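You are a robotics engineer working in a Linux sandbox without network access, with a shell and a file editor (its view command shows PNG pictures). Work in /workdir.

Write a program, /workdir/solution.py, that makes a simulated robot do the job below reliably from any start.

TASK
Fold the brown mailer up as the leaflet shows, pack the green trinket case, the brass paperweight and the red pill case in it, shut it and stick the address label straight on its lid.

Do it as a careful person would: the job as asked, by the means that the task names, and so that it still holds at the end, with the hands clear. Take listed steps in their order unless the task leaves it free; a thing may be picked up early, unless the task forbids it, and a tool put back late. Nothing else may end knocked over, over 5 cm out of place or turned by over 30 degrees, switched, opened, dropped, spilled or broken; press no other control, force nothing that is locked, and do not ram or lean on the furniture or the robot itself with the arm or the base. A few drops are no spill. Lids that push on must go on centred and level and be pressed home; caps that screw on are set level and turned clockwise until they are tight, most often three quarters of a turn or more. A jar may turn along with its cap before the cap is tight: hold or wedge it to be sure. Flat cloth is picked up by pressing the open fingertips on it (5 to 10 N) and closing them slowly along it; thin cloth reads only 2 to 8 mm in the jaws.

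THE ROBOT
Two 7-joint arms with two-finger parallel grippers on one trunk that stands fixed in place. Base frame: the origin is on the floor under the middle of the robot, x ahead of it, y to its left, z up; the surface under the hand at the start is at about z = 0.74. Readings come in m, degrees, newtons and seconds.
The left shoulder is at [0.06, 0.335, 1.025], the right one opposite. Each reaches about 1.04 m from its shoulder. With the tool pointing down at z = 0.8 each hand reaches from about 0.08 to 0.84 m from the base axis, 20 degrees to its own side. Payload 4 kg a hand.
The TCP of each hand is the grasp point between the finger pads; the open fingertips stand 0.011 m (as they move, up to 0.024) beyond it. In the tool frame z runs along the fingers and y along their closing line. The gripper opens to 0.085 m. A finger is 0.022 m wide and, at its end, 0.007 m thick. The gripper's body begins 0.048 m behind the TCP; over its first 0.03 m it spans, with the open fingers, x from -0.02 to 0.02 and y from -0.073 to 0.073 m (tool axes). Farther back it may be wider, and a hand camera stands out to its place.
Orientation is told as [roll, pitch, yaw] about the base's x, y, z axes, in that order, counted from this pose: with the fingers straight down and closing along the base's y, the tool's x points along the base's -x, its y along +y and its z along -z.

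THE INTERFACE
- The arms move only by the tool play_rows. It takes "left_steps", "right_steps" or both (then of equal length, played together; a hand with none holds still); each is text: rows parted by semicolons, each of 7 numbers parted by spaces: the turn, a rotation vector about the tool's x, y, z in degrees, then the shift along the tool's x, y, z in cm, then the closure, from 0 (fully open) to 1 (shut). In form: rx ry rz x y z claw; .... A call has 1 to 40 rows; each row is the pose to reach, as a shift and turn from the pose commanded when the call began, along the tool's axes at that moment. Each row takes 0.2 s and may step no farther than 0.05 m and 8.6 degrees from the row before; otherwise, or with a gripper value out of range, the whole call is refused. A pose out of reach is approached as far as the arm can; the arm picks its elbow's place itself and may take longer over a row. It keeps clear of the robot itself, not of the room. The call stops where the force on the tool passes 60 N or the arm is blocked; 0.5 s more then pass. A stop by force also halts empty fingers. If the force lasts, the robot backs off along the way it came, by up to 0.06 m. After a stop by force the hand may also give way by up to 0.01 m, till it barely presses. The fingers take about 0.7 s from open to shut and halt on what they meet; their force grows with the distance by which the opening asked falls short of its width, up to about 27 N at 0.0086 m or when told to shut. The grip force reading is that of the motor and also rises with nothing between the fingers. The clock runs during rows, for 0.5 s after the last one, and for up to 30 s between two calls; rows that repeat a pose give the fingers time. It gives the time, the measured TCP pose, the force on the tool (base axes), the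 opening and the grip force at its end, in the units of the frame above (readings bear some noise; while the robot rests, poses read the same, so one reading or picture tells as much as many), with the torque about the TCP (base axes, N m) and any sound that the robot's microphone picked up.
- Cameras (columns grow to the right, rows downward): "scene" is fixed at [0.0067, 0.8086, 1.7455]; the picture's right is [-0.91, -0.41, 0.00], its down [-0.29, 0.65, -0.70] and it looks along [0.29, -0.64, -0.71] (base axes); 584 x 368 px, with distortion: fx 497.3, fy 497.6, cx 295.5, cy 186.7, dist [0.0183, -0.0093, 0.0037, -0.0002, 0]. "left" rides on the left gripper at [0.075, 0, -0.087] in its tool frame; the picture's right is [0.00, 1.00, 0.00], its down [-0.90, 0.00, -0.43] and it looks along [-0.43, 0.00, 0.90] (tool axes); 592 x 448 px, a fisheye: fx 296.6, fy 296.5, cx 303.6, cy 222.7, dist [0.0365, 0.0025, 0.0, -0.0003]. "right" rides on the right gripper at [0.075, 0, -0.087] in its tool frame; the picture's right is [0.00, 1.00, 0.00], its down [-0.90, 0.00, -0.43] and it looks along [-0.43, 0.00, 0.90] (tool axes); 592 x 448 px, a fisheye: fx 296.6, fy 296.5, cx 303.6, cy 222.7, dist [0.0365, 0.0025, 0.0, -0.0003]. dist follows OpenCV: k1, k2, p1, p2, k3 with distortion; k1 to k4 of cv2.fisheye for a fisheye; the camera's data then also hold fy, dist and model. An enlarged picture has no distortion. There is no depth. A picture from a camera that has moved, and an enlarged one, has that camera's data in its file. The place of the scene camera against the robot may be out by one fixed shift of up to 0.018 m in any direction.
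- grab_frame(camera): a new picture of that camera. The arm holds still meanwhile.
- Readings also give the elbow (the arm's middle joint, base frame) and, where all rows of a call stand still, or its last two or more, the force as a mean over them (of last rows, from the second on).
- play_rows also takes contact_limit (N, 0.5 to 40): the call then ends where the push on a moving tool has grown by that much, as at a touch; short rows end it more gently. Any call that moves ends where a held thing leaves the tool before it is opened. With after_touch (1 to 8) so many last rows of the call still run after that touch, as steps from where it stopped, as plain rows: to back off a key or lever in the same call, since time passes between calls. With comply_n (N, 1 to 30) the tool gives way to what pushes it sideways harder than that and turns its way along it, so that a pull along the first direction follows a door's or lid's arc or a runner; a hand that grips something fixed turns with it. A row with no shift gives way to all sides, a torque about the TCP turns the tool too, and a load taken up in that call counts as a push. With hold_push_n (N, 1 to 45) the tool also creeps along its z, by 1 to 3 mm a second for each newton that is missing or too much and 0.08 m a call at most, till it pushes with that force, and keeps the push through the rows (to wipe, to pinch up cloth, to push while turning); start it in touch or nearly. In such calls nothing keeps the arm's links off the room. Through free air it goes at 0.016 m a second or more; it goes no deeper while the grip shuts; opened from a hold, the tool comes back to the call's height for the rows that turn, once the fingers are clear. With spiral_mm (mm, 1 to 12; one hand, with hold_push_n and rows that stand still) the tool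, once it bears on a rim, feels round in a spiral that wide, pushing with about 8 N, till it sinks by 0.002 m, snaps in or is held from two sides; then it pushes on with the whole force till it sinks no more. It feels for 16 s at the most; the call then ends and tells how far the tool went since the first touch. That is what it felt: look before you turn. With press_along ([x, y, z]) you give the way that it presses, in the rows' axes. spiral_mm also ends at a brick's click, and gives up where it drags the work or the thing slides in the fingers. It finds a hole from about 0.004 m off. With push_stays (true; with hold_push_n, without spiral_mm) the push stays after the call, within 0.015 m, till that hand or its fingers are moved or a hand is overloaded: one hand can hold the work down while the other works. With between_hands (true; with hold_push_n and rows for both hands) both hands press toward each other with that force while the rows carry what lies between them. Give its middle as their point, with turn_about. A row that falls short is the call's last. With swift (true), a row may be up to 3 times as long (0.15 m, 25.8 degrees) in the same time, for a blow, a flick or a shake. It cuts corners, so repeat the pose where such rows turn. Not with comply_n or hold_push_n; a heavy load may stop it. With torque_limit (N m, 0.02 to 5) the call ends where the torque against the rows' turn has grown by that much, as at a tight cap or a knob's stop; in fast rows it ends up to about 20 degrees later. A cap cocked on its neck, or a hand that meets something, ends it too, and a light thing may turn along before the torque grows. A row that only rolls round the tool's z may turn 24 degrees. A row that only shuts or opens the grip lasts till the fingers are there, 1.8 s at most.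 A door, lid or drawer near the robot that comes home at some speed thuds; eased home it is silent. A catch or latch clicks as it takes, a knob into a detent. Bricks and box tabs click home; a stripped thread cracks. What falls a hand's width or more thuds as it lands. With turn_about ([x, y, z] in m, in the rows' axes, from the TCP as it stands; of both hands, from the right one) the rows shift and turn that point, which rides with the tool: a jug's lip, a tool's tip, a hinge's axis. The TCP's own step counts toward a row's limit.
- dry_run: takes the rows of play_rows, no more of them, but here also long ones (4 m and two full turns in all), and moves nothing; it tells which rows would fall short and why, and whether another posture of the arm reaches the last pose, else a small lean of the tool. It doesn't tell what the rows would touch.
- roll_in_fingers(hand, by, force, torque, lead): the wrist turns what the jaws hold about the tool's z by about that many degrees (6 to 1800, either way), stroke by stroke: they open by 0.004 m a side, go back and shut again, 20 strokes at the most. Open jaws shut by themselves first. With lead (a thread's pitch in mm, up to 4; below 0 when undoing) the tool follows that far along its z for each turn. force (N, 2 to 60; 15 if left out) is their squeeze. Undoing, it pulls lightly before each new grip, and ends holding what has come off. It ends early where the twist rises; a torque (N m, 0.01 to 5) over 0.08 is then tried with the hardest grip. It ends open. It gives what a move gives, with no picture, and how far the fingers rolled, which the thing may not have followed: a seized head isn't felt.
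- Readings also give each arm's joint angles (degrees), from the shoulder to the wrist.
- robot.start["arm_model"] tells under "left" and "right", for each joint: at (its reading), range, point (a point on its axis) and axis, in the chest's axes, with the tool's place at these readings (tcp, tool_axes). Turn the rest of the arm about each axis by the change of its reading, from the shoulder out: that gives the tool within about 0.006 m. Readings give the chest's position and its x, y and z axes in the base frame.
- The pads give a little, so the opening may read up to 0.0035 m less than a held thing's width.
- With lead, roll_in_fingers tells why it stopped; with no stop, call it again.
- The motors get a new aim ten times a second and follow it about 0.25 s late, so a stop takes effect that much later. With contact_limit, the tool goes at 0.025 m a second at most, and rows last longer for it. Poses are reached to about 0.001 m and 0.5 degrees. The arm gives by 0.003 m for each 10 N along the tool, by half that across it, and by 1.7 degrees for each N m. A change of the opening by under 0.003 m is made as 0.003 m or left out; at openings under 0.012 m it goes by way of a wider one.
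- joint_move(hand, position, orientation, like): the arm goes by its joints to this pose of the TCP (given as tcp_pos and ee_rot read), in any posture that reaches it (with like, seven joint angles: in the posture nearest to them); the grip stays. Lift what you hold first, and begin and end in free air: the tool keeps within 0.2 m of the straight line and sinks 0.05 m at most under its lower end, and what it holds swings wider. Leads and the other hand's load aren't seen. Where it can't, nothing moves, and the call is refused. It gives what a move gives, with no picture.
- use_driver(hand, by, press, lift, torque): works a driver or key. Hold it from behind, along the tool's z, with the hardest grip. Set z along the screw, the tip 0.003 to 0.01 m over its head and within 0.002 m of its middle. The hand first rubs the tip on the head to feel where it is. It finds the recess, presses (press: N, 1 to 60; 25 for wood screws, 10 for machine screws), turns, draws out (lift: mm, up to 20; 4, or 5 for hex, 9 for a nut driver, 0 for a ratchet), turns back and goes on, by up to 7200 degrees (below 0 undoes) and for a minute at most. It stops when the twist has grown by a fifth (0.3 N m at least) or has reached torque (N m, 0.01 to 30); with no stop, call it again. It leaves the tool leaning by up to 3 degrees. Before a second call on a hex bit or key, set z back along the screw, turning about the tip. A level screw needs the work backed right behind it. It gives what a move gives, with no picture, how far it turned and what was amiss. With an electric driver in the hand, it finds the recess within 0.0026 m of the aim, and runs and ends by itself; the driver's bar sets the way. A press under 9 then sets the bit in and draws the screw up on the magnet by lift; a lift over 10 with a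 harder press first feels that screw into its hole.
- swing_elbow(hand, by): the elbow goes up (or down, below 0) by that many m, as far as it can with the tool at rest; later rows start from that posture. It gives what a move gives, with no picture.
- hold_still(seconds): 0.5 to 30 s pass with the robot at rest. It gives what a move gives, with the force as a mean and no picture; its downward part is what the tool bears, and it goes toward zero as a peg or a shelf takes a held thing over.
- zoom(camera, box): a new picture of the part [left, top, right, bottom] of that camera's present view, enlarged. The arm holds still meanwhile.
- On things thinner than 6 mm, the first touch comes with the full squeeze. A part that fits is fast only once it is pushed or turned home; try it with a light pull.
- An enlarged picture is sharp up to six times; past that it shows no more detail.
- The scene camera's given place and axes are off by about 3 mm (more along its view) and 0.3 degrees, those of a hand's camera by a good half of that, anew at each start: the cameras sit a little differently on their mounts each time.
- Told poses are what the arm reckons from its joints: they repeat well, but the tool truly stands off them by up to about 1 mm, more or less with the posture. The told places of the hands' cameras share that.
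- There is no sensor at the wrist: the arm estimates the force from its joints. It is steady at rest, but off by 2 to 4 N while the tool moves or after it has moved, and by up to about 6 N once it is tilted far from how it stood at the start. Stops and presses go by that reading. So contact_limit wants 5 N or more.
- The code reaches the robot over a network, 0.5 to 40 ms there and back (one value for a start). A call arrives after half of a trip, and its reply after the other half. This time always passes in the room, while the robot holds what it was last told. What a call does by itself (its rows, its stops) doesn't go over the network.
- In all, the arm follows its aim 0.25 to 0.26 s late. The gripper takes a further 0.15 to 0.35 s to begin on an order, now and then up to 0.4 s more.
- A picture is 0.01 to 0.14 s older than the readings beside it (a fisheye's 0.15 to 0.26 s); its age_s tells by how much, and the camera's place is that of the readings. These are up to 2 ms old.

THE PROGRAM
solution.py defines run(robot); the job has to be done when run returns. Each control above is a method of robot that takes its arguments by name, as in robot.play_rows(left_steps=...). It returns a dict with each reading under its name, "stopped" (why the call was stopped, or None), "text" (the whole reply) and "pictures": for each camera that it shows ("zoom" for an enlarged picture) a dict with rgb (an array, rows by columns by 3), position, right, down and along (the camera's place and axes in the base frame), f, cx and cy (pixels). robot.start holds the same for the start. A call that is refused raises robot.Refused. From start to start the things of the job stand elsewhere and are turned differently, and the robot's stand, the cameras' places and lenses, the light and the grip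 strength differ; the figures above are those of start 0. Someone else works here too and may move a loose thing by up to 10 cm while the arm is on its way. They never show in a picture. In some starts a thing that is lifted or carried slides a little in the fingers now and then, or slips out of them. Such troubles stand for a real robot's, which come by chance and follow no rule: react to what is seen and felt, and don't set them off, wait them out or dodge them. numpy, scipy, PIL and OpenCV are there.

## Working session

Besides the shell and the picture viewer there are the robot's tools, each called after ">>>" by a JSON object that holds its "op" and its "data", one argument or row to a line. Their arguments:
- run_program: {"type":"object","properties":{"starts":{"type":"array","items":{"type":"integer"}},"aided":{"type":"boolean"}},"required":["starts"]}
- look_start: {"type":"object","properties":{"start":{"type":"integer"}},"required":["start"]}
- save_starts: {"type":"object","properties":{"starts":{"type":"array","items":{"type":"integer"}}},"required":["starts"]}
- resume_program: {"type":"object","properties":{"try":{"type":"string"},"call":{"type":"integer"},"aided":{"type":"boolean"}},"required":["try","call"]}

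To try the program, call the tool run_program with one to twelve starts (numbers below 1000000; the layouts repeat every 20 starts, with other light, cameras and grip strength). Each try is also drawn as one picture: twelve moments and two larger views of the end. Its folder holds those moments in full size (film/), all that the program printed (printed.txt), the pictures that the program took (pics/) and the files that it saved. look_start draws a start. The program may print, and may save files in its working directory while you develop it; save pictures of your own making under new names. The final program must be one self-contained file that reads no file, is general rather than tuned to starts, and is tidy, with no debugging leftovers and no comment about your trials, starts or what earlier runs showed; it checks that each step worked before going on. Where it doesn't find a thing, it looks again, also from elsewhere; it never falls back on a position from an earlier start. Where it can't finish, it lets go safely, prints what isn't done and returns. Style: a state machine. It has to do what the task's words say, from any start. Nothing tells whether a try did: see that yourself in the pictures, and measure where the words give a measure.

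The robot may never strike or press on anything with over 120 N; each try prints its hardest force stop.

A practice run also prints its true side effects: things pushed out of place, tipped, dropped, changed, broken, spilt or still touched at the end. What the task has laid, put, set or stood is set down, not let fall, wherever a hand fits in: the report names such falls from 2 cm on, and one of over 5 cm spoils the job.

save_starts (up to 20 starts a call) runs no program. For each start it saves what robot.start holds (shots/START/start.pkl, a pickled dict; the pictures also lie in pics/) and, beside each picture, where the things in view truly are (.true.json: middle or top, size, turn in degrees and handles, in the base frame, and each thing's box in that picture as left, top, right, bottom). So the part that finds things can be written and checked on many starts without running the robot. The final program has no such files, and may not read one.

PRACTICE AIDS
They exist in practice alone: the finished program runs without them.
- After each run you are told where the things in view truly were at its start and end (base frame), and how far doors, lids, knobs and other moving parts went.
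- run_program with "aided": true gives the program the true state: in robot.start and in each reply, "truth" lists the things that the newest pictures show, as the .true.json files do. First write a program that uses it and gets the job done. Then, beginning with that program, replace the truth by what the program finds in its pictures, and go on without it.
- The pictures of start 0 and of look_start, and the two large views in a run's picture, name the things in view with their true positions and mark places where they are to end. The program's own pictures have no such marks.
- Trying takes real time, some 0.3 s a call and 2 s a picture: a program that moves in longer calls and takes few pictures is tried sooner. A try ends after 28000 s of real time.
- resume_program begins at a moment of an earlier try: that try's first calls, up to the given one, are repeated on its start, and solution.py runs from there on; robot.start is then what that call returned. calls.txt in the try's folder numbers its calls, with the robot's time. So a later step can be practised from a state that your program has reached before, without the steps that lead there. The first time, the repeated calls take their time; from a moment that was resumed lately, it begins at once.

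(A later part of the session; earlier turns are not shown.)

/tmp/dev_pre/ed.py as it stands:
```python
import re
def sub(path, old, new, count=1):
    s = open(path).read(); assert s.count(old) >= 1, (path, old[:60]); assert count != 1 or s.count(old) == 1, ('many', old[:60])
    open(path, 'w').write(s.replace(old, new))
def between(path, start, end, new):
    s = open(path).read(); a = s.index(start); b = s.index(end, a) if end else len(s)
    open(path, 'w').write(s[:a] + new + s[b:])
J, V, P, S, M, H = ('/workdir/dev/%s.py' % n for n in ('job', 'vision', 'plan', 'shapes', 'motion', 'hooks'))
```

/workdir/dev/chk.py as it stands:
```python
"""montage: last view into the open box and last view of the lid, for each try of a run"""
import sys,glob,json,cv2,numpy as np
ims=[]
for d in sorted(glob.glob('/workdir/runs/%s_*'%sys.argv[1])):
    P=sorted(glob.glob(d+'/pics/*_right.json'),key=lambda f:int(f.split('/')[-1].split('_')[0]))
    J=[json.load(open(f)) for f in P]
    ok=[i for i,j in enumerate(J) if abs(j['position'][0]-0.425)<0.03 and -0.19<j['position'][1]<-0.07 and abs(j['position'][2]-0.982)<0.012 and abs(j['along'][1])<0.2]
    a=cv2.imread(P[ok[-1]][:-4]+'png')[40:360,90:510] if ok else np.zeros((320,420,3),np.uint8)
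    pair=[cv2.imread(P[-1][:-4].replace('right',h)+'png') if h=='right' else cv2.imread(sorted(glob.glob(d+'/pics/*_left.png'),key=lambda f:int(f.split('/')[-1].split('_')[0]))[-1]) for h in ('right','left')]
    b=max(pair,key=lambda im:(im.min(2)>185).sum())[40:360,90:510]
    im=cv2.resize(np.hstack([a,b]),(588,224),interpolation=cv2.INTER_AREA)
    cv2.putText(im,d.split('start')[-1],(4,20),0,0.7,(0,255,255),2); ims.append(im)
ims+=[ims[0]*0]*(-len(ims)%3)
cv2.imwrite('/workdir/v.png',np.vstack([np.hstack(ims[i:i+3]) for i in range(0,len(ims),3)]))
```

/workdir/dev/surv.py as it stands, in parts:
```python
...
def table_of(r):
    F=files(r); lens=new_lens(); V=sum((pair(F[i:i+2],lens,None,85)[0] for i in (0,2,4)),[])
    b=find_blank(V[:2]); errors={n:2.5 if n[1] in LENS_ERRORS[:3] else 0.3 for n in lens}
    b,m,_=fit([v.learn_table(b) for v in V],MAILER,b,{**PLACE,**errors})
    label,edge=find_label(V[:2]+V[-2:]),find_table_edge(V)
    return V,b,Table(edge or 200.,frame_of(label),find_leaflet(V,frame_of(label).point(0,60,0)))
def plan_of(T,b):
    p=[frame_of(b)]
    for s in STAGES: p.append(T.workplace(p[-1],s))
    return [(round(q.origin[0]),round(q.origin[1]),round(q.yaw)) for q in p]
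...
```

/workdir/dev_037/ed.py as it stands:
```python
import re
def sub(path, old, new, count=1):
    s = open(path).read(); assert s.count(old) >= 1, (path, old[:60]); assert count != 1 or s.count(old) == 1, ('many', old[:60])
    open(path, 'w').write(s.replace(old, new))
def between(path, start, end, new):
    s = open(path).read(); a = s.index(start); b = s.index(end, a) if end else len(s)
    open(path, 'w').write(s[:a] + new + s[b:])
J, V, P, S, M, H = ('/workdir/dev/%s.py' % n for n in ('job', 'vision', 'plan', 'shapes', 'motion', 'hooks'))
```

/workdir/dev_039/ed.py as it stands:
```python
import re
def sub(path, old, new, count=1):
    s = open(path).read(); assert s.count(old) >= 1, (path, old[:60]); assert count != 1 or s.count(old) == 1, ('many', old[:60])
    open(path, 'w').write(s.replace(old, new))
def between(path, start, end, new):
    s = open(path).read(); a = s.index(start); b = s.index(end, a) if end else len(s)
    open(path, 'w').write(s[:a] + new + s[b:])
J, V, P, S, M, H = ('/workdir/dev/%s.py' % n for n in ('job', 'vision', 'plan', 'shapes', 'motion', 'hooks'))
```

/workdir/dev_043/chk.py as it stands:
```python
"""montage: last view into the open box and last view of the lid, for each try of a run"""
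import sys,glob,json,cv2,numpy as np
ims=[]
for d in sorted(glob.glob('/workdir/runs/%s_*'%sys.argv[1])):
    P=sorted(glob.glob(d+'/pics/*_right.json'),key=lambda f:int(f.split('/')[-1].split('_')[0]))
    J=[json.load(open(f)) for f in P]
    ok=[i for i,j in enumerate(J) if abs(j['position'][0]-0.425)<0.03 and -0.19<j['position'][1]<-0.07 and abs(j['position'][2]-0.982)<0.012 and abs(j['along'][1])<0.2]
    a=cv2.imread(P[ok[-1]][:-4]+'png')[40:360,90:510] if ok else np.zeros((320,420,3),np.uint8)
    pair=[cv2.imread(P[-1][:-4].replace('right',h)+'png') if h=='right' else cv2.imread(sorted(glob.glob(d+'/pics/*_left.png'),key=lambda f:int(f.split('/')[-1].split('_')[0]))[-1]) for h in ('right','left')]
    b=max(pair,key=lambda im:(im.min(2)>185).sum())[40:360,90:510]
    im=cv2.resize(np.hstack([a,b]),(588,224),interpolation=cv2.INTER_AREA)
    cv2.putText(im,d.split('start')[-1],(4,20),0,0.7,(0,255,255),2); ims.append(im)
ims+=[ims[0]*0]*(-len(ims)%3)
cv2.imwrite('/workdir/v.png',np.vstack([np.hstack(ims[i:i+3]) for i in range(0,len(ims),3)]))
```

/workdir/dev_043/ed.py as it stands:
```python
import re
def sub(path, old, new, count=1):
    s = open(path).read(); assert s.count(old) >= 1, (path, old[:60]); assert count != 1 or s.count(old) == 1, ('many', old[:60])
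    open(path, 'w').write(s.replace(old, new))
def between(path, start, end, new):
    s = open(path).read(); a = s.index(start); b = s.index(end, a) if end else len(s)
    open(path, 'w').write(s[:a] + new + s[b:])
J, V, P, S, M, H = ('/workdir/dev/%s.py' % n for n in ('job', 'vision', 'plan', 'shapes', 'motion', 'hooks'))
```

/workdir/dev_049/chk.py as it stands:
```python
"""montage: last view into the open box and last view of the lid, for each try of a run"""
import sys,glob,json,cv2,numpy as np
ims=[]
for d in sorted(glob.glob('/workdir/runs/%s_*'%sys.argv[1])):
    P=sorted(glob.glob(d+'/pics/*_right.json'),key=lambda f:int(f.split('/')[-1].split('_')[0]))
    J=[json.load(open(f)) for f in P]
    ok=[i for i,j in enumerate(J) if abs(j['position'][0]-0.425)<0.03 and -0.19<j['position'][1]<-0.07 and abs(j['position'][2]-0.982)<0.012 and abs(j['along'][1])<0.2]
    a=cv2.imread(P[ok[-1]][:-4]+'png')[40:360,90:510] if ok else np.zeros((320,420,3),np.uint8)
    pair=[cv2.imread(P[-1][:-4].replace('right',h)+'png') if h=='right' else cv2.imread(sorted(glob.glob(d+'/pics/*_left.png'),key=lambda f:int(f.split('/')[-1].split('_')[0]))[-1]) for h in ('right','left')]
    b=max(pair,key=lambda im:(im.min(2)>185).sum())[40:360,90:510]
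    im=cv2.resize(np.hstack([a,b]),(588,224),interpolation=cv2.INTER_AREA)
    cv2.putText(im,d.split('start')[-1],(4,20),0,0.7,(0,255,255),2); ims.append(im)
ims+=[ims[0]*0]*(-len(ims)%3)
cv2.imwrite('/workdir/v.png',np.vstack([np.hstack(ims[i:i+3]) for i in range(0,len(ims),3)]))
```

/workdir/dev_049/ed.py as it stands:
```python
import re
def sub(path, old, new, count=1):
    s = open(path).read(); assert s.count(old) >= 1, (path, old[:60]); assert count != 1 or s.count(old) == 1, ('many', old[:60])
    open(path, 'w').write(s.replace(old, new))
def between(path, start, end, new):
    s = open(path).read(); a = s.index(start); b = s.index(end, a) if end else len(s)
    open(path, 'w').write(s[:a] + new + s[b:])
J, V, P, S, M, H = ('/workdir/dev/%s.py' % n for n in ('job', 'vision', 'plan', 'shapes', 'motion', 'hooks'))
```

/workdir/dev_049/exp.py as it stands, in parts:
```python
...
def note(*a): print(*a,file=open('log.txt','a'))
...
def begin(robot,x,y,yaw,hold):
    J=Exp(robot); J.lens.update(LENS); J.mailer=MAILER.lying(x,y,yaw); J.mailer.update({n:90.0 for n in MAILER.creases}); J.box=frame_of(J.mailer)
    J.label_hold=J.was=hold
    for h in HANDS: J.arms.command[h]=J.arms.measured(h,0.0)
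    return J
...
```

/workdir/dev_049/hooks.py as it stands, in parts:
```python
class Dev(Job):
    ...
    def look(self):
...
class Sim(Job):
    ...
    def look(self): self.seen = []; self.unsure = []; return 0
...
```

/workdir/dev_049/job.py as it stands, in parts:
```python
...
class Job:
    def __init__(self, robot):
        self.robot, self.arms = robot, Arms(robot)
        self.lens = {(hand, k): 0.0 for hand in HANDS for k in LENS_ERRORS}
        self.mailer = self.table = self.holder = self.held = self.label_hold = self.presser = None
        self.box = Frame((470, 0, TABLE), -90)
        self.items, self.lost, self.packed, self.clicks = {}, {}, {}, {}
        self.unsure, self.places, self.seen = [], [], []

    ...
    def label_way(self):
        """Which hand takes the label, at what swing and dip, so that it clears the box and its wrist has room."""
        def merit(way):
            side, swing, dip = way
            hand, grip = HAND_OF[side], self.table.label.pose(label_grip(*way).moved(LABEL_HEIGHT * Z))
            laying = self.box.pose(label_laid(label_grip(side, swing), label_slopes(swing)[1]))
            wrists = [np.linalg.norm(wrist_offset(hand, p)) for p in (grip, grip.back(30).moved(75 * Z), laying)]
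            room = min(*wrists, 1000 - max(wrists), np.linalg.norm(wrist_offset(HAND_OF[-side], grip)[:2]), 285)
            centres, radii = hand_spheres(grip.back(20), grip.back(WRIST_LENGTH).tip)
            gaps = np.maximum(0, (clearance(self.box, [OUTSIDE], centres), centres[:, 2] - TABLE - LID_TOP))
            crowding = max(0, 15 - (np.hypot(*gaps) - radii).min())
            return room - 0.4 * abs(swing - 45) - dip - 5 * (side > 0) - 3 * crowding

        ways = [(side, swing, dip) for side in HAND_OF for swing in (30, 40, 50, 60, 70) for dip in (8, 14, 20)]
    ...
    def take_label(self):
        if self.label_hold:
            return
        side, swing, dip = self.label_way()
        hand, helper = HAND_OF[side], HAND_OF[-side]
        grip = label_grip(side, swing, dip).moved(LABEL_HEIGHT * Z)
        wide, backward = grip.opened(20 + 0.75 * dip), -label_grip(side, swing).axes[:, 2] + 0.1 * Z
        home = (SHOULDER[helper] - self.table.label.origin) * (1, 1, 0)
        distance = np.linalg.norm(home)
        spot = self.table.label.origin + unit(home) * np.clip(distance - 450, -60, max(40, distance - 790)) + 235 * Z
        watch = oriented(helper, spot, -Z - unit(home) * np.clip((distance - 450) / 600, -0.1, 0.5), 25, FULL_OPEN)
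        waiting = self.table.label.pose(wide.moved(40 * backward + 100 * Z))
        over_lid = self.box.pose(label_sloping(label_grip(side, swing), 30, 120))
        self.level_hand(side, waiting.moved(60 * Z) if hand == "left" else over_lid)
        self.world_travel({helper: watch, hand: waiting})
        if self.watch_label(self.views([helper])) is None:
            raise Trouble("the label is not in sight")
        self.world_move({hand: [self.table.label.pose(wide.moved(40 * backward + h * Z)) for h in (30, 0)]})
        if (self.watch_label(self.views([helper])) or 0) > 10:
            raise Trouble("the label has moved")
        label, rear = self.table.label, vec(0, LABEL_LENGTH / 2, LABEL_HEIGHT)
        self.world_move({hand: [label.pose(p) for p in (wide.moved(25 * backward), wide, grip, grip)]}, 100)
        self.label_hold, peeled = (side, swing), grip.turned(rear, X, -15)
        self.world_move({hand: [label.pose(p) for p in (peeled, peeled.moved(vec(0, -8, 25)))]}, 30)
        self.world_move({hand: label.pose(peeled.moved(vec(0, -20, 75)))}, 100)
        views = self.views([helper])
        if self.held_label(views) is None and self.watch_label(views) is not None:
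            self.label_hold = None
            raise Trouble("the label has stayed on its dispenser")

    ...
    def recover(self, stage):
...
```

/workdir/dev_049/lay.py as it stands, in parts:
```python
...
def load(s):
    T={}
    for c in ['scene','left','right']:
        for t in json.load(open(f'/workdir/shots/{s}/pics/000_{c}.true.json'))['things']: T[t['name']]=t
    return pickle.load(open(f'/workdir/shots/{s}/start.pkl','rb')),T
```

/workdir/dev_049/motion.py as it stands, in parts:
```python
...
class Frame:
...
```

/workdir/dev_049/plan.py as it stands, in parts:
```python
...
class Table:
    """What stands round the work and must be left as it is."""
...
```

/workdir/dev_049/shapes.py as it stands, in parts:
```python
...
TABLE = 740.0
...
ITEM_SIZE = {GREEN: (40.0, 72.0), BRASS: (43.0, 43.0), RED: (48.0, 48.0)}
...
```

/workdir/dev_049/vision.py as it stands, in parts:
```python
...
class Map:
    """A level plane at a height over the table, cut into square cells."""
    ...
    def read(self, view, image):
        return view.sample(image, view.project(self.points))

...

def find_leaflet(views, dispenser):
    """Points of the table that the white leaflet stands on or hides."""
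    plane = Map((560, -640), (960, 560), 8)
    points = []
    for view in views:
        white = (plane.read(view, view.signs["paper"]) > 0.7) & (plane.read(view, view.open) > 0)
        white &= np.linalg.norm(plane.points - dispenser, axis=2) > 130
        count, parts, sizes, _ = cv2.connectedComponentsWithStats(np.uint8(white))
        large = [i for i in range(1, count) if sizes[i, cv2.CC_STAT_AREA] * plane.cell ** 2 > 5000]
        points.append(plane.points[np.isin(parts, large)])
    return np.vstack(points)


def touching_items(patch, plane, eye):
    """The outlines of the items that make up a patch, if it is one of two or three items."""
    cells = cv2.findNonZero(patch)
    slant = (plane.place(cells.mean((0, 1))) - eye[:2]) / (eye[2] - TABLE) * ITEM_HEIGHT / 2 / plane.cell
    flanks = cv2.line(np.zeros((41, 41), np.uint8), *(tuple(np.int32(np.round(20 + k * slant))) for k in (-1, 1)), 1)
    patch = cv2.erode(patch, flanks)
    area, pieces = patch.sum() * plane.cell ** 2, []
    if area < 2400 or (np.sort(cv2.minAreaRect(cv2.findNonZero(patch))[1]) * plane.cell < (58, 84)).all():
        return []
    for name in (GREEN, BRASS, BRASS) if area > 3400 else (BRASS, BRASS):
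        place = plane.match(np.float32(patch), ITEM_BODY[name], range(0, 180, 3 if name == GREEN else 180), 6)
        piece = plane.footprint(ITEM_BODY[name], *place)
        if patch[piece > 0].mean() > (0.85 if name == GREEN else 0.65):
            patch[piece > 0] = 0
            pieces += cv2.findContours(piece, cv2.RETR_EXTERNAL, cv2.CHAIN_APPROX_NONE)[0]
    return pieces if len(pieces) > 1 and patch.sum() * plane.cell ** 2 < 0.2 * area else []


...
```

```bash
cd /workdir && cat > /tmp/e.py <<'E'
exec(open('/workdir/dev/ed.py').read())
between(V,'def find_leaflet','def touching_items','''def find_leaflet(views, dispenser):
    """Points of the table that the white leaflet stands on or hides; a patch that other views deny is glare."""
    plane = Map((560, -640), (960, 560), 8)
    apart = np.linalg.norm(plane.points - dispenser, axis=2) > 130
    seen = [apart & (plane.read(v, v.open) > 0) for v in views]
    white = [shown & (plane.read(v, v.signs["paper"]) > 0.7) & (plane.read(v, v.relative)[..., :2].sum(2) < -0.12)
             for v, shown in zip(views, seen)]
    support = (sum(white) - 1) - 0.12 * (sum(seen) - 1)
    points = []
    for mask in white:
        count, parts, sizes, _ = cv2.connectedComponentsWithStats(np.uint8(mask))
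        large = [i for i in range(1, count) if sizes[i, cv2.CC_STAT_AREA] * plane.cell ** 2 > 5000]
        points.append(plane.points[np.isin(parts, [i for i in large if support[parts == i].sum() >= 0])])
    return np.vstack(points)


''')
sub(J,'self.unsure, self.places, self.seen = [], [], []','self.unsure, self.places, self.seen, self.ways_tried = [], [], [], []')
sub(J,'''            return room - 0.4 * abs(swing - 45) - dip - 5 * (side > 0) - 3 * crowding
''','''            repeats = self.ways_tried.count((side, swing))
            return room - 0.4 * abs(swing - 45) - dip - 5 * (side > 0) - 3 * crowding - 40 * repeats
''')
sub(J,'''        side, swing, dip = self.label_way()
''','''        side, swing, dip = self.label_way()
        self.ways_tried.append((side, swing))
''')
E
python3 /tmp/e.py; cat > /tmp/h.py <<'E'
import sys; sys.argv=sys.argv[:1]; __name__='x'
exec(open('/workdir/dev/surv.py').read())
old=pickle.load(open('/tmp/leaf.pkl','rb'))
for r,(rows,b,edge,lo,ly,L) in old.items():
    V,b,T=table_of(r); A,B=plan_of(Table(edge,Frame(lo,ly),L),b),plan_of(T,b)
    if A!=B or L[:,0].min(initial=9999)!=T.leaflet[:,0].min(initial=9999): print(r,A,B)
class Rb: start=pickle.load(open('/workdir/shots/0/start.pkl','rb'))
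for box in (Frame((430,38,TABLE),-95),Frame((525,-72,TABLE),-87)):
    J=Job(Rb); J.box=box; J.table=Table(330,Frame((648,217,TABLE),-125),None)
    for k in range(6): w=J.label_way(); J.ways_tried.append(w[:2]); print(w,end=' ')
    print()
E
python3 /tmp/h.py; grep -n joint_move runs/050_start132/calls.txt | tail -14 | tr '\n' ';'; sed -n 425,445p runs/050_start132/calls.txt | tr '\n' ';'
```

```text
050_132 [(473, -5, -103), (470, 10, -80), (430, -210, -80), (430, 40, -94)] [(473, -5, -103), (480, -60, -87), (510, -150, -87), (520, -70, -87)]
(-1, 70, 14) (-1, 60, 8) (-1, 70, 14) (-1, 60, 8) (-1, 50, 8) (1, 70, 20) 
(-1, 40, 8) (-1, 50, 8) (-1, 30, 8) (-1, 60, 8) (1, 50, 8) (1, 60, 8) 
1:1 7.2 s joint_move;106:106 137.5 s joint_move;442:442 719.1 s joint_move;452:452 746.5 s joint_move;458:458 770.7 s joint_move;468:468 799.2 s joint_move;474:474 823.7 s joint_move;484:484 850.8 s joint_move;490:490 874.9 s joint_move;500:500 905.2 s joint_move;506:506 930.4 s joint_move;516:516 963.5 s joint_move;522:522 989.9 s joint_move;425 677.2 s play_rows;426 678.4 s play_rows;427 679.6 s play_rows;428 682.1 s play_rows;429 684.4 s play_rows;430 685.3 s play_rows;431 689.4 s play_rows;432 690.4 s hold_still;433 690.4 s grab_frame;434 690.5 s grab_frame;435 697.6 s play_rows;436 699.2 s play_rows;437 701.3 s play_rows;438 702.3 s hold_still;439 702.3 s grab_frame;440 702.4 s grab_frame;441 710.2 s play_rows;442 719.1 s joint_move;443 723.5 s play_rows;444 724.6 s hold_still;445 724.6 s grab_frame;
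```

```bash
cd /workdir; cat > /tmp/x6.py <<'E'
def run(robot):
    J=begin(robot,430,38,-95,None)
    J.table=Table(330,Frame((643,204,TABLE),-119),np.zeros((0,3))); J.packed=dict.fromkeys(ITEM_SIZE); J.look()
    go=J.arms.go
    def spy(paths,*a,**k):
        r=go(paths,*a,**k)
        if r: note('halt',r,{h:np.round((p[-1] if isinstance(p,list) else p).tip) for h,p in paths.items()},J.arms.reading['text'][:330].replace('\n',' | '),J.arms.reading['left_joint angles'])
        return r
    J.arms.go=spy
    for action in (J.take_label,J.stick_label,J.press_label,J.check_result):
        for k in range(4):
            try:
                if k: J.recover(None)
                action(); note('ok',action.__name__,J.ways_tried); break
            except (Trouble,robot.Refused) as t: note('trouble',action.__name__,t,J.ways_tried)
        else: return
E
python3 dev/exp.py 050_132 /tmp/x6.py
```

```text
(no output)
```

>>> {"op": "resume_program", "data": {
  "try": "050_start132",
  "call": 440
}}

```text
start 132: the program ran to its end; ended at 846 s after 68 calls; force stops 0; side effects: none; picture: runs/051_start132/film.png
truly, at the start (base frame, m): brown mailer middle [0.473, -0.004, 0.741], turned -103.0 degrees; green trinket case middle [0.748, -0.225, 0.748], turned 125.0 degrees; brown mailer inside top [0.477, -0.005, 0.743], turned -103.0 degrees; brass paperweight middle [0.552, -0.42, 0.748], turned 144.0 degrees; red pill case middle [0.379, -0.263, 0.749], turned 3.0 degrees; address label middle [0.642, 0.205, 0.815], turned -120.0 degrees; brown mailer left wall top middle [0.511, 0.157, 0.741], turned to 0.0 degrees (shut 90.0, open 0.0); brown mailer left inner wall middle [0.518, 0.187, 0.741], turned to 0.0 degrees (shut 90.0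, open 0.0); brown mailer left outer wall middle [0.503, 0.125, 0.741], turned to -0.0 degrees (shut 90.0, open 0.0); brown mailer left back ear middle [0.583, 0.098, 0.741], turned to 0.0 degrees (shut 90.0, open 0.0); brown mailer left front ear middle [0.42, 0.137, 0.741], turned to -0.0 degrees (shut 90.0, open 0.0); label dispenser middle [0.707, 0.168, 0.782], turned -120.0 degrees; brown mailer left lid wing middle [0.665, 0.067, 0.741], turned to 0.0 degrees (shut 90.0, open 0.0); brown mailer back wall middle [0.556, -0.024, 0.741], turned to -0.0 degrees (shut 90.0, open 0.0); brown mailer front wall middle [0.39, 0.016, 0.741], turned to 0.0 degrees (shut 90.0, open 0.0); brown mailer lid middle [0.638, -0.043, 0.741], turned to -0.0 degrees (shut 90.0, open 0.0)
truly, at the end (base frame, m): brown mailer middle [0.43, 0.038, 0.741], turned -95.0 degrees; address label middle [0.431, 0.019, 0.799], turned -94.0 degrees; brown mailer right wall top middle [0.422, -0.062, 0.799], turned to 91.2 degrees (shut 90.0, open 0.0); brown mailer lid middle [0.43, 0.038, 0.797], turned to 91.5 degrees (shut 90.0, open 0.0); brown mailer right lid wing middle [0.423, -0.05, 0.776], turned to 98.7 degrees (shut 90.0, open 0.0); brown mailer left wall top middle [0.438, 0.138, 0.8], turned to 87.9 degrees (shut 90.0, open 0.0); brown mailer right inner wall middle [0.422, -0.058, 0.771], turned to 88.1 degrees (shut 90.0, open 0.0); brown mailer right outer wall middle [0.421, -0.065, 0.771], turned to 89.5 degrees (shut 90.0, open 0.0); brown mailer left outer wall middle [0.438, 0.141, 0.771], turned to 89.5 degrees (shut 90.0, open 0.0); brown mailer back wall middle [0.486, 0.034, 0.771], turned to 90.9 degrees (shut 90.0, open 0.0); brown mailer left lid wing middle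 [0.438, 0.127, 0.776], turned to 98.4 degrees (shut 90.0, open 0.0); brown mailer left inner wall middle [0.437, 0.134, 0.771], turned to 91.4 degrees (shut 90.0, open 0.0); brown mailer tuck flap middle [0.376, 0.042, 0.769], turned to 88.1 degrees (shut 90.0, open 0.0); brown mailer front wall middle [0.373, 0.043, 0.77], turned to 89.4 degrees (shut 90.0, open 0.0); label dispenser middle [0.709, 0.174, 0.782], turned -125.0 degrees
truly, parts that move: brown mailer left wall top turns from 90 (shut) to 0 (open) degrees: 0 at the start, 0 to 91.5 on the way, 87.9 at the end; brown mailer left inner wall turns from 90 (shut) to 0 (open) degrees: 0 at the start, 0 to 127.8 on the way, 91.4 at the end; brown mailer left outer wall turns from 90 (shut) to 0 (open) degrees: -0 at the start, -0.1 to 90.5 on the way, 89.5 at the end; brown mailer left back ear turns from 90 (shut) to 0 (open) degrees: 0 at the start, -44.9 to 151 on the way, 89.5 at the end; brown mailer left front ear turns from 90 (shut) to 0 (open) degrees: -0 at the start, -73.6 to 150.4 on the way, 89.5 at the end; brown mailer left lid wing turns from 90 (shut) to 0 (open) degrees: 0 at the start, 0 to 168.6 on the way, 98.4 at the end; brown mailer back wall turns from 90 (shut) to 0 (open) degrees: -0 at the start, -0 to 152.4 on the way, 90.9 at the end; brown mailer front wall turns from 90 (shut) to 0 (open) degrees: 0 at the start, -0.1 to 159.5 on the way, 89.4 at the end
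The mailer is packed and shut; the label lies 0.9 degrees askew.
```

```bash
cd /workdir && cat runs/051*/log.txt | cut -c1-620; cat dev/{motion,shapes,vision,plan,job,main}.py > solution.py
```

```text
halt out of reach {'left': array([644., 284., 819.])} clock: 721.1 | left_tcp_pos: [0.649, 0.3063, 0.859] | left_ee_rot: [-81.8, 0.0, -14.3] | left_force: [-4.2, -3.2, -0.2] | left_moment: [0.15, -0.23, 0.24] | left_gripper_width: 0.026 | left_gripper_force: 0.1 | left_joint angles: [-25.4, 94.9, -30.6, 14.2, 141.1, -117.6, 24.1] | left_elbow: [0.436, 0.5161, 0.992] | left hand out of reach, approac [-25.4, 94.9, -30.6, 14.2, 141.1, -117.6, 24.1]
trouble take_label a move ended early (out of reach) [(-1, 70)]
halt out of reach {'left': array([660., 350., 871.])} clock: 724.4 | left_tcp_pos: [0.6499, 0.3099, 0.8629] | left_ee_rot: [-81.8, 0.0, -14.3] | left_force: [-3.9, -3.9, -0.5] | left_moment: [0.04, -0.28, 0.18] | left_gripper_width: 0.038 | left_gripper_force: 0.1 | left_joint angles: [-26.2, 96.2, -45.6, 12.5, 155.0, -117.4, 21.5] | left_elbow: [0.4332, 0.521, 0.9838] | left hand out of reach, appr [-26.2, 96.2, -45.6, 12.5, 155.0, -117.4, 21.5]
ok take_label [(-1, 70), (-1, 60)]
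ok stick_label [(-1, 70), (-1, 60)]
ok press_label [(-1, 70), (-1, 60)]
ok check_result [(-1, 70), (-1, 60)]
```

```bash
cd /workdir; rm -rf dev_051; cp -r dev dev_051; cat dev/{motion,shapes,vision,plan,job,main}.py > solution.py; awk 'length>120' solution.py; python3 dev/chk.py 050
```

```text
(no output)
```

View /workdir/v.png

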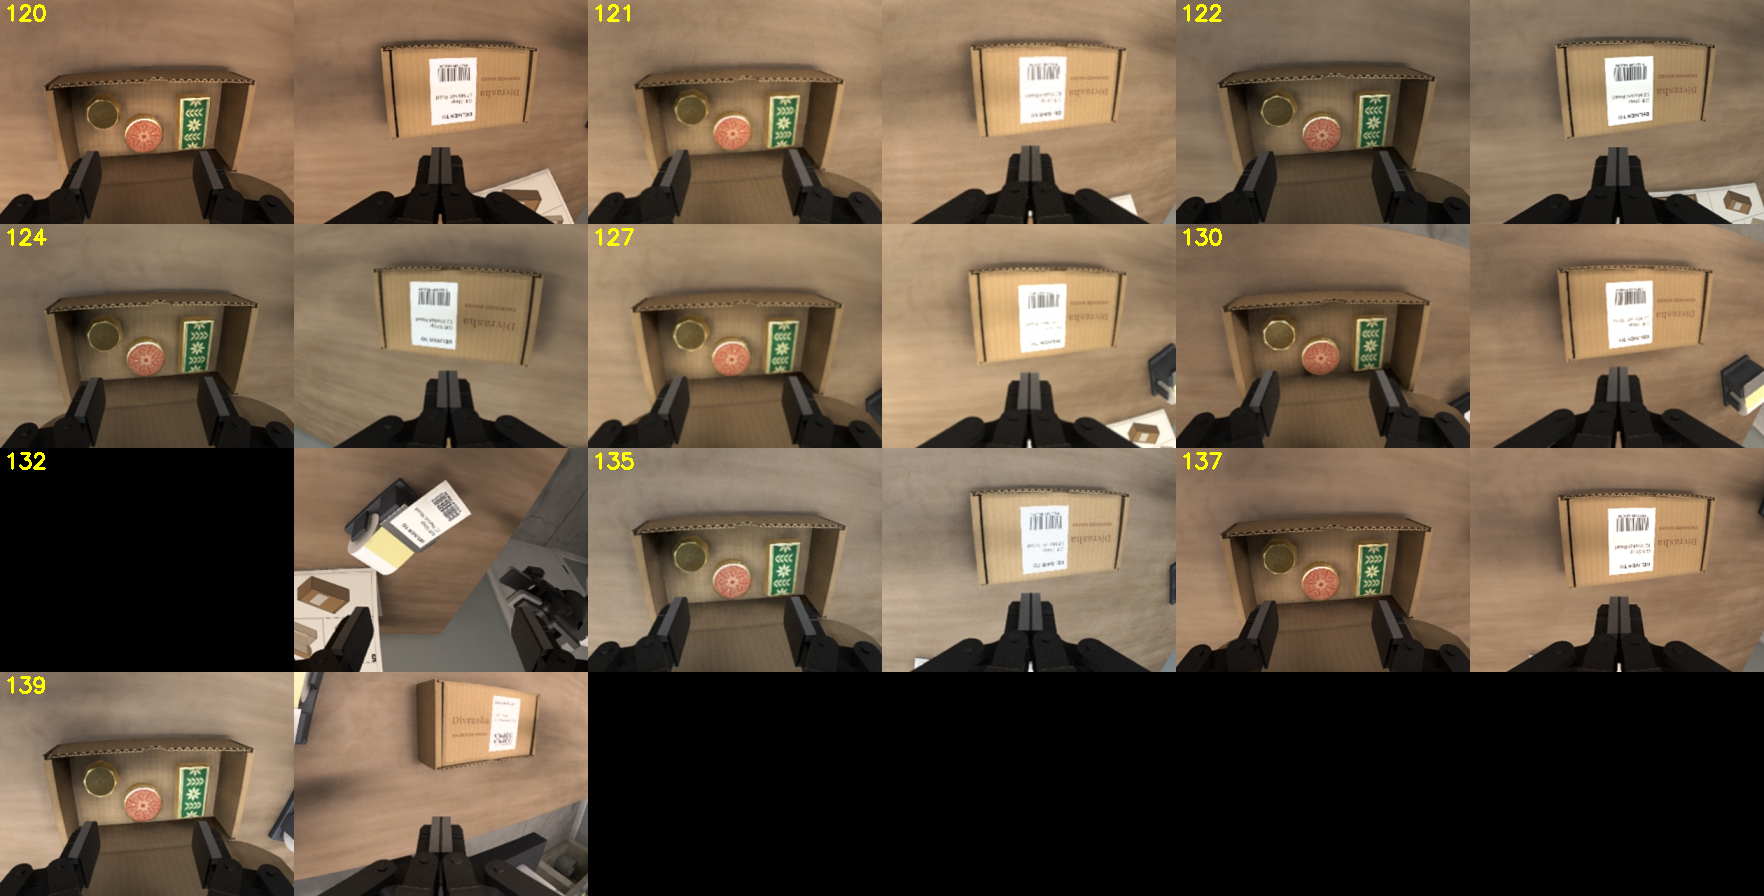

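>>> {"op": "run_program", "data": {
  "starts": [123,125,126,128,129,131,133,134,136,138,152]
}}

```text
start 123: the program ran to its end; ended at 793 s after 492 calls; force stops 0; side effects: none; picture: runs/052_start123/film.png
truly, at the start (base frame, m): brown mailer middle [0.332, 0.047, 0.741], turned -92.0 degrees; green trinket case middle [0.315, -0.33, 0.748], turned -136.0 degrees; brown mailer inside top [0.336, 0.047, 0.743], turned -92.0 degrees; brass paperweight middle [0.491, -0.197, 0.748], turned -27.0 degrees; red pill case middle [0.425, -0.308, 0.749], turned 145.0 degrees; address label middle [0.465, 0.299, 0.815], turned -53.0 degrees; brown mailer left back ear middle [0.422, 0.168, 0.741], turned to 0.0 degrees (shut 90.0, open 0.0); brown mailer back wall middle [0.418, 0.043, 0.741], turned to -0.0 degrees (shut 90.0, open 0.0); brown mailer left lid wing middle [0.507, 0.153, 0.741], turned to 0.0 degrees (shut 90.0, open 0.0); brown mailer lid middle [0.502, 0.04, 0.741], turned to -0.0 degrees (shut 90.0, open 0.0); brown mailer left outer wall middle [0.338, 0.179, 0.741], turned to -0.0 degrees (shut 90.0, open 0.0); brown mailer right inner wall middle [0.324, -0.149, 0.741], turned to 0.0 degrees (shut 90.0, open 0.0); brown mailer right lid wing middle [0.498, -0.074, 0.741], turned to 0.0 degrees (shut 90.0, open 0.0); brown mailer left wall top middle [0.34, 0.212, 0.741], turned to 0.0 degrees (shut 90.0, open 0.0); brown mailer tuck flap middle [0.582, 0.036, 0.741], turned to -0.0 degrees (shut 90.0, open 0.0); brown mailer right back ear middle [0.411, -0.081, 0.741], turned to 0.0 degrees (shut 90.0, open 0.0)
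truly, at the end (base frame, m): address label middle [0.527, -0.093, 0.799], turned -87.0 degrees; brown mailer lid middle [0.526, -0.072, 0.797], turned to 91.5 degrees (shut 90.0, open 0.0); brown mailer left wall top middle [0.52, 0.028, 0.8], turned to 89.5 degrees (shut 90.0, open 0.0); brown mailer right wall top middle [0.531, -0.172, 0.799], turned to 90.8 degrees (shut 90.0, open 0.0); brown mailer left lid wing middle [0.521, 0.018, 0.776], turned to 94.8 degrees (shut 90.0, open 0.0); brown mailer left inner wall middle [0.52, 0.024, 0.771], turned to 89.8 degrees (shut 90.0, open 0.0); brown mailer back wall middle [0.581, -0.069, 0.771], turned to 90.9 degrees (shut 90.0, open 0.0); brown mailer left outer wall middle [0.52, 0.032, 0.771], turned to 89.5 degrees (shut 90.0, open 0.0); brown mailer tuck flap middle [0.472, -0.075, 0.769], turned to 88.0 degrees (shut 90.0, open 0.0); brown mailer front wall middle [0.469, -0.075, 0.77], turned to 89.4 degrees (shut 90.0, open 0.0); brown mailer right outer wall middle [0.531, -0.175, 0.771], turned to 89.5 degrees (shut 90.0, open 0.0); brown mailer right lid wing middle [0.531, -0.161, 0.776], turned to 95.8 degrees (shut 90.0, open 0.0); brown mailer right inner wall middle [0.531, -0.168, 0.771], turned to 88.5 degrees (shut 90.0, open 0.0); mailer leaflet middle [0.811, 0.136, 0.873], turned -97.0 degrees; label dispenser middle [0.525, 0.344, 0.782], turned -53.0 degrees
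truly, parts that move: brown mailer left back ear turns from 90 (shut) to 0 (open) degrees: 0 at the start, -40.1 to 149 on the way, 89.5 at the end; brown mailer back wall turns from 90 (shut) to 0 (open) degrees: -0 at the start, -0 to 151.2 on the way, 90.9 at the end; brown mailer left lid wing turns from 90 (shut) to 0 (open) degrees: 0 at the start, 0 to 165.1 on the way, 94.8 at the end; brown mailer lid turns from 90 (shut) to 0 (open) degrees: -0 at the start, -16.4 to 91.5 on the way, 91.5 at the end; brown mailer left outer wall turns from 90 (shut) to 0 (open) degrees: -0 at the start, -0.1 to 90.5 on the way, 89.5 at the end; brown mailer right inner wall turns from 90 (shut) to 0 (open) degrees: 0 at the start, 0 to 126.7 on the way, 88.5 at the end; brown mailer right lid wing turns from 90 (shut) to 0 (open) degrees: 0 at the start, -26 to 165.8 on the way, 95.8 at the end; brown mailer left wall top turns from 90 (shut) to 0 (open) degrees: 0 at the start, 0 to 92.4 on the way, 89.5 at the end
Could not pack the pill case: a move ended early (stopped in row 8 (right hand): the held thing left the tool; the commanded pose is now the measured one).
The mailer is packed and shut; the label lies -0.2 degrees askew.

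start 125: the program ran to its end; ended at 788 s after 480 calls; force stops 0; side effects: none; picture: runs/052_start125/film.png
truly, at the start (base frame, m): brown mailer middle [0.472, -0.053, 0.741], turned -66.0 degrees; green trinket case middle [0.578, -0.314, 0.748], turned -72.0 degrees; brown mailer inside top [0.476, -0.051, 0.743], turned -66.0 degrees; brass paperweight middle [0.416, -0.333, 0.748], turned -119.0 degrees; red pill case middle [0.374, -0.231, 0.749], turned 150.0 degrees; address label middle [0.396, 0.278, 0.815], turned -77.0 degrees; brown mailer right inner wall middle [0.551, -0.233, 0.741], turned to 0.0 degrees (shut 90.0, open 0.0); brown mailer right wall top middle [0.539, -0.204, 0.741], turned to 0.0 degrees (shut 90.0, open 0.0); brown mailer right front ear middle [0.446, -0.201, 0.741], turned to -0.0 degrees (shut 90.0, open 0.0); brown mailer right outer wall middle [0.526, -0.174, 0.741], turned to -0.0 degrees (shut 90.0, open 0.0); brown mailer back wall middle [0.551, -0.019, 0.741], turned to -0.0 degrees (shut 90.0, open 0.0); brown mailer left back ear middle [0.499, 0.095, 0.741], turned to 0.0 degrees (shut 90.0, open 0.0); brown mailer right back ear middle [0.6, -0.133, 0.741], turned to 0.0 degrees (shut 90.0, open 0.0); brown mailer left lid wing middle [0.583, 0.119, 0.741], turned to 0.0 degrees (shut 90.0, open 0.0); brown mailer lid middle [0.628, 0.015, 0.741], turned to -0.0 degrees (shut 90.0, open 0.0); brown mailer left outer wall middle [0.419, 0.068, 0.741], turned to -0.0 degrees (shut 90.0, open 0.0)
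truly, at the end (base frame, m): address label middle [0.528, -0.094, 0.799], turned -87.0 degrees; brown mailer lid middle [0.526, -0.072, 0.797], turned to 91.5 degrees (shut 90.0, open 0.0); brown mailer left wall top middle [0.519, 0.028, 0.8], turned to 88.0 degrees (shut 90.0, open 0.0); brown mailer right wall top middle [0.531, -0.172, 0.799], turned to 91.1 degrees (shut 90.0, open 0.0); brown mailer left lid wing middle [0.521, 0.017, 0.776], turned to 96.6 degrees (shut 90.0, open 0.0); brown mailer left inner wall middle [0.519, 0.024, 0.771], turned to 91.3 degrees (shut 90.0, open 0.0); brown mailer back wall middle [0.581, -0.069, 0.771], turned to 90.9 degrees (shut 90.0, open 0.0); brown mailer left outer wall middle [0.519, 0.031, 0.771], turned to 89.5 degrees (shut 90.0, open 0.0); brown mailer front wall middle [0.468, -0.076, 0.77], turned to 89.4 degrees (shut 90.0, open 0.0); brown mailer tuck flap middle [0.471, -0.075, 0.769], turned to 88.0 degrees (shut 90.0, open 0.0); brown mailer right outer wall middle [0.531, -0.176, 0.771], turned to 89.5 degrees (shut 90.0, open 0.0); brown mailer right lid wing middle [0.531, -0.162, 0.776], turned to 96.8 degrees (shut 90.0, open 0.0); brown mailer right inner wall middle [0.53, -0.169, 0.771], turned to 88.2 degrees (shut 90.0, open 0.0); label dispenser middle [0.469, 0.295, 0.782], turned -77.0 degrees; mailer leaflet middle [0.948, -0.009, 0.873], turned -101.0 degrees
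truly, parts that move: brown mailer right inner wall turns from 90 (shut) to 0 (open) degrees: 0 at the start, 0 to 128.7 on the way, 88.2 at the end; brown mailer right wall top turns from 90 (shut) to 0 (open) degrees: 0 at the start, 0 to 92.8 on the way, 91.1 at the end; brown mailer right front ear turns from 90 (shut) to 0 (open) degrees: -0 at the start, -73.2 to 150.5 on the way, 89.5 at the end; brown mailer right outer wall turns from 90 (shut) to 0 (open) degrees: -0 at the start, -0 to 90.5 on the way, 89.5 at the end; brown mailer back wall turns from 90 (shut) to 0 (open) degrees: -0 at the start, -0.1 to 151.3 on the way, 90.9 at the end; brown mailer left back ear turns from 90 (shut) to 0 (open) degrees: 0 at the start, -40.7 to 148.9 on the way, 89.5 at the end; brown mailer right back ear turns from 90 (shut) to 0 (open) degrees: 0 at the start, -40.7 to 149.7 on the way, 89.5 at the end; brown mailer left lid wing turns from 90 (shut) to 0 (open) degrees: 0 at the start, 0 to 166.7 on the way, 96.6 at the end
Could not lay the blank out: the green trinket case is not in the fingers.
The mailer is packed and shut; the label lies -0.3 degrees askew.

start 126: the program ran to its end; ended at 751 s after 467 calls; force stops 0; side effects: none; picture: runs/052_start126/film.png
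truly, at the start (base frame, m): brown mailer middle [0.388, 0.025, 0.741], turned -86.0 degrees; green trinket case middle [0.677, -0.188, 0.748], turned -4.0 degrees; brown mailer inside top [0.392, 0.025, 0.743], turned -86.0 degrees; brass paperweight middle [0.372, -0.3, 0.748], turned 105.0 degrees; red pill case middle [0.564, -0.233, 0.749], turned -105.0 degrees; address label middle [0.563, 0.235, 0.815], turned -112.0 degrees; label dispenser middle [0.632, 0.208, 0.782], turned -112.0 degrees; brown mailer left back ear middle [0.463, 0.156, 0.741], turned to 0.0 degrees (shut 90.0, open 0.0); brown mailer left lid wing middle [0.55, 0.15, 0.741], turned to 0.0 degrees (shut 90.0, open 0.0); brown mailer left wall top middle [0.376, 0.189, 0.741], turned to 0.0 degrees (shut 90.0, open 0.0); brown mailer left outer wall middle [0.378, 0.157, 0.741], turned to -0.0 degrees (shut 90.0, open 0.0); brown mailer left inner wall middle [0.374, 0.221, 0.741], turned to 0.0 degrees (shut 90.0, open 0.0); brown mailer lid middle [0.557, 0.037, 0.741], turned to -0.0 degrees (shut 90.0, open 0.0); brown mailer back wall middle [0.473, 0.031, 0.741], turned to -0.0 degrees (shut 90.0, open 0.0); brown mailer right inner wall middle [0.402, -0.171, 0.741], turned to 0.0 degrees (shut 90.0, open 0.0); brown mailer right wall top middle [0.4, -0.139, 0.741], turned to 0.0 degrees (shut 90.0, open 0.0)
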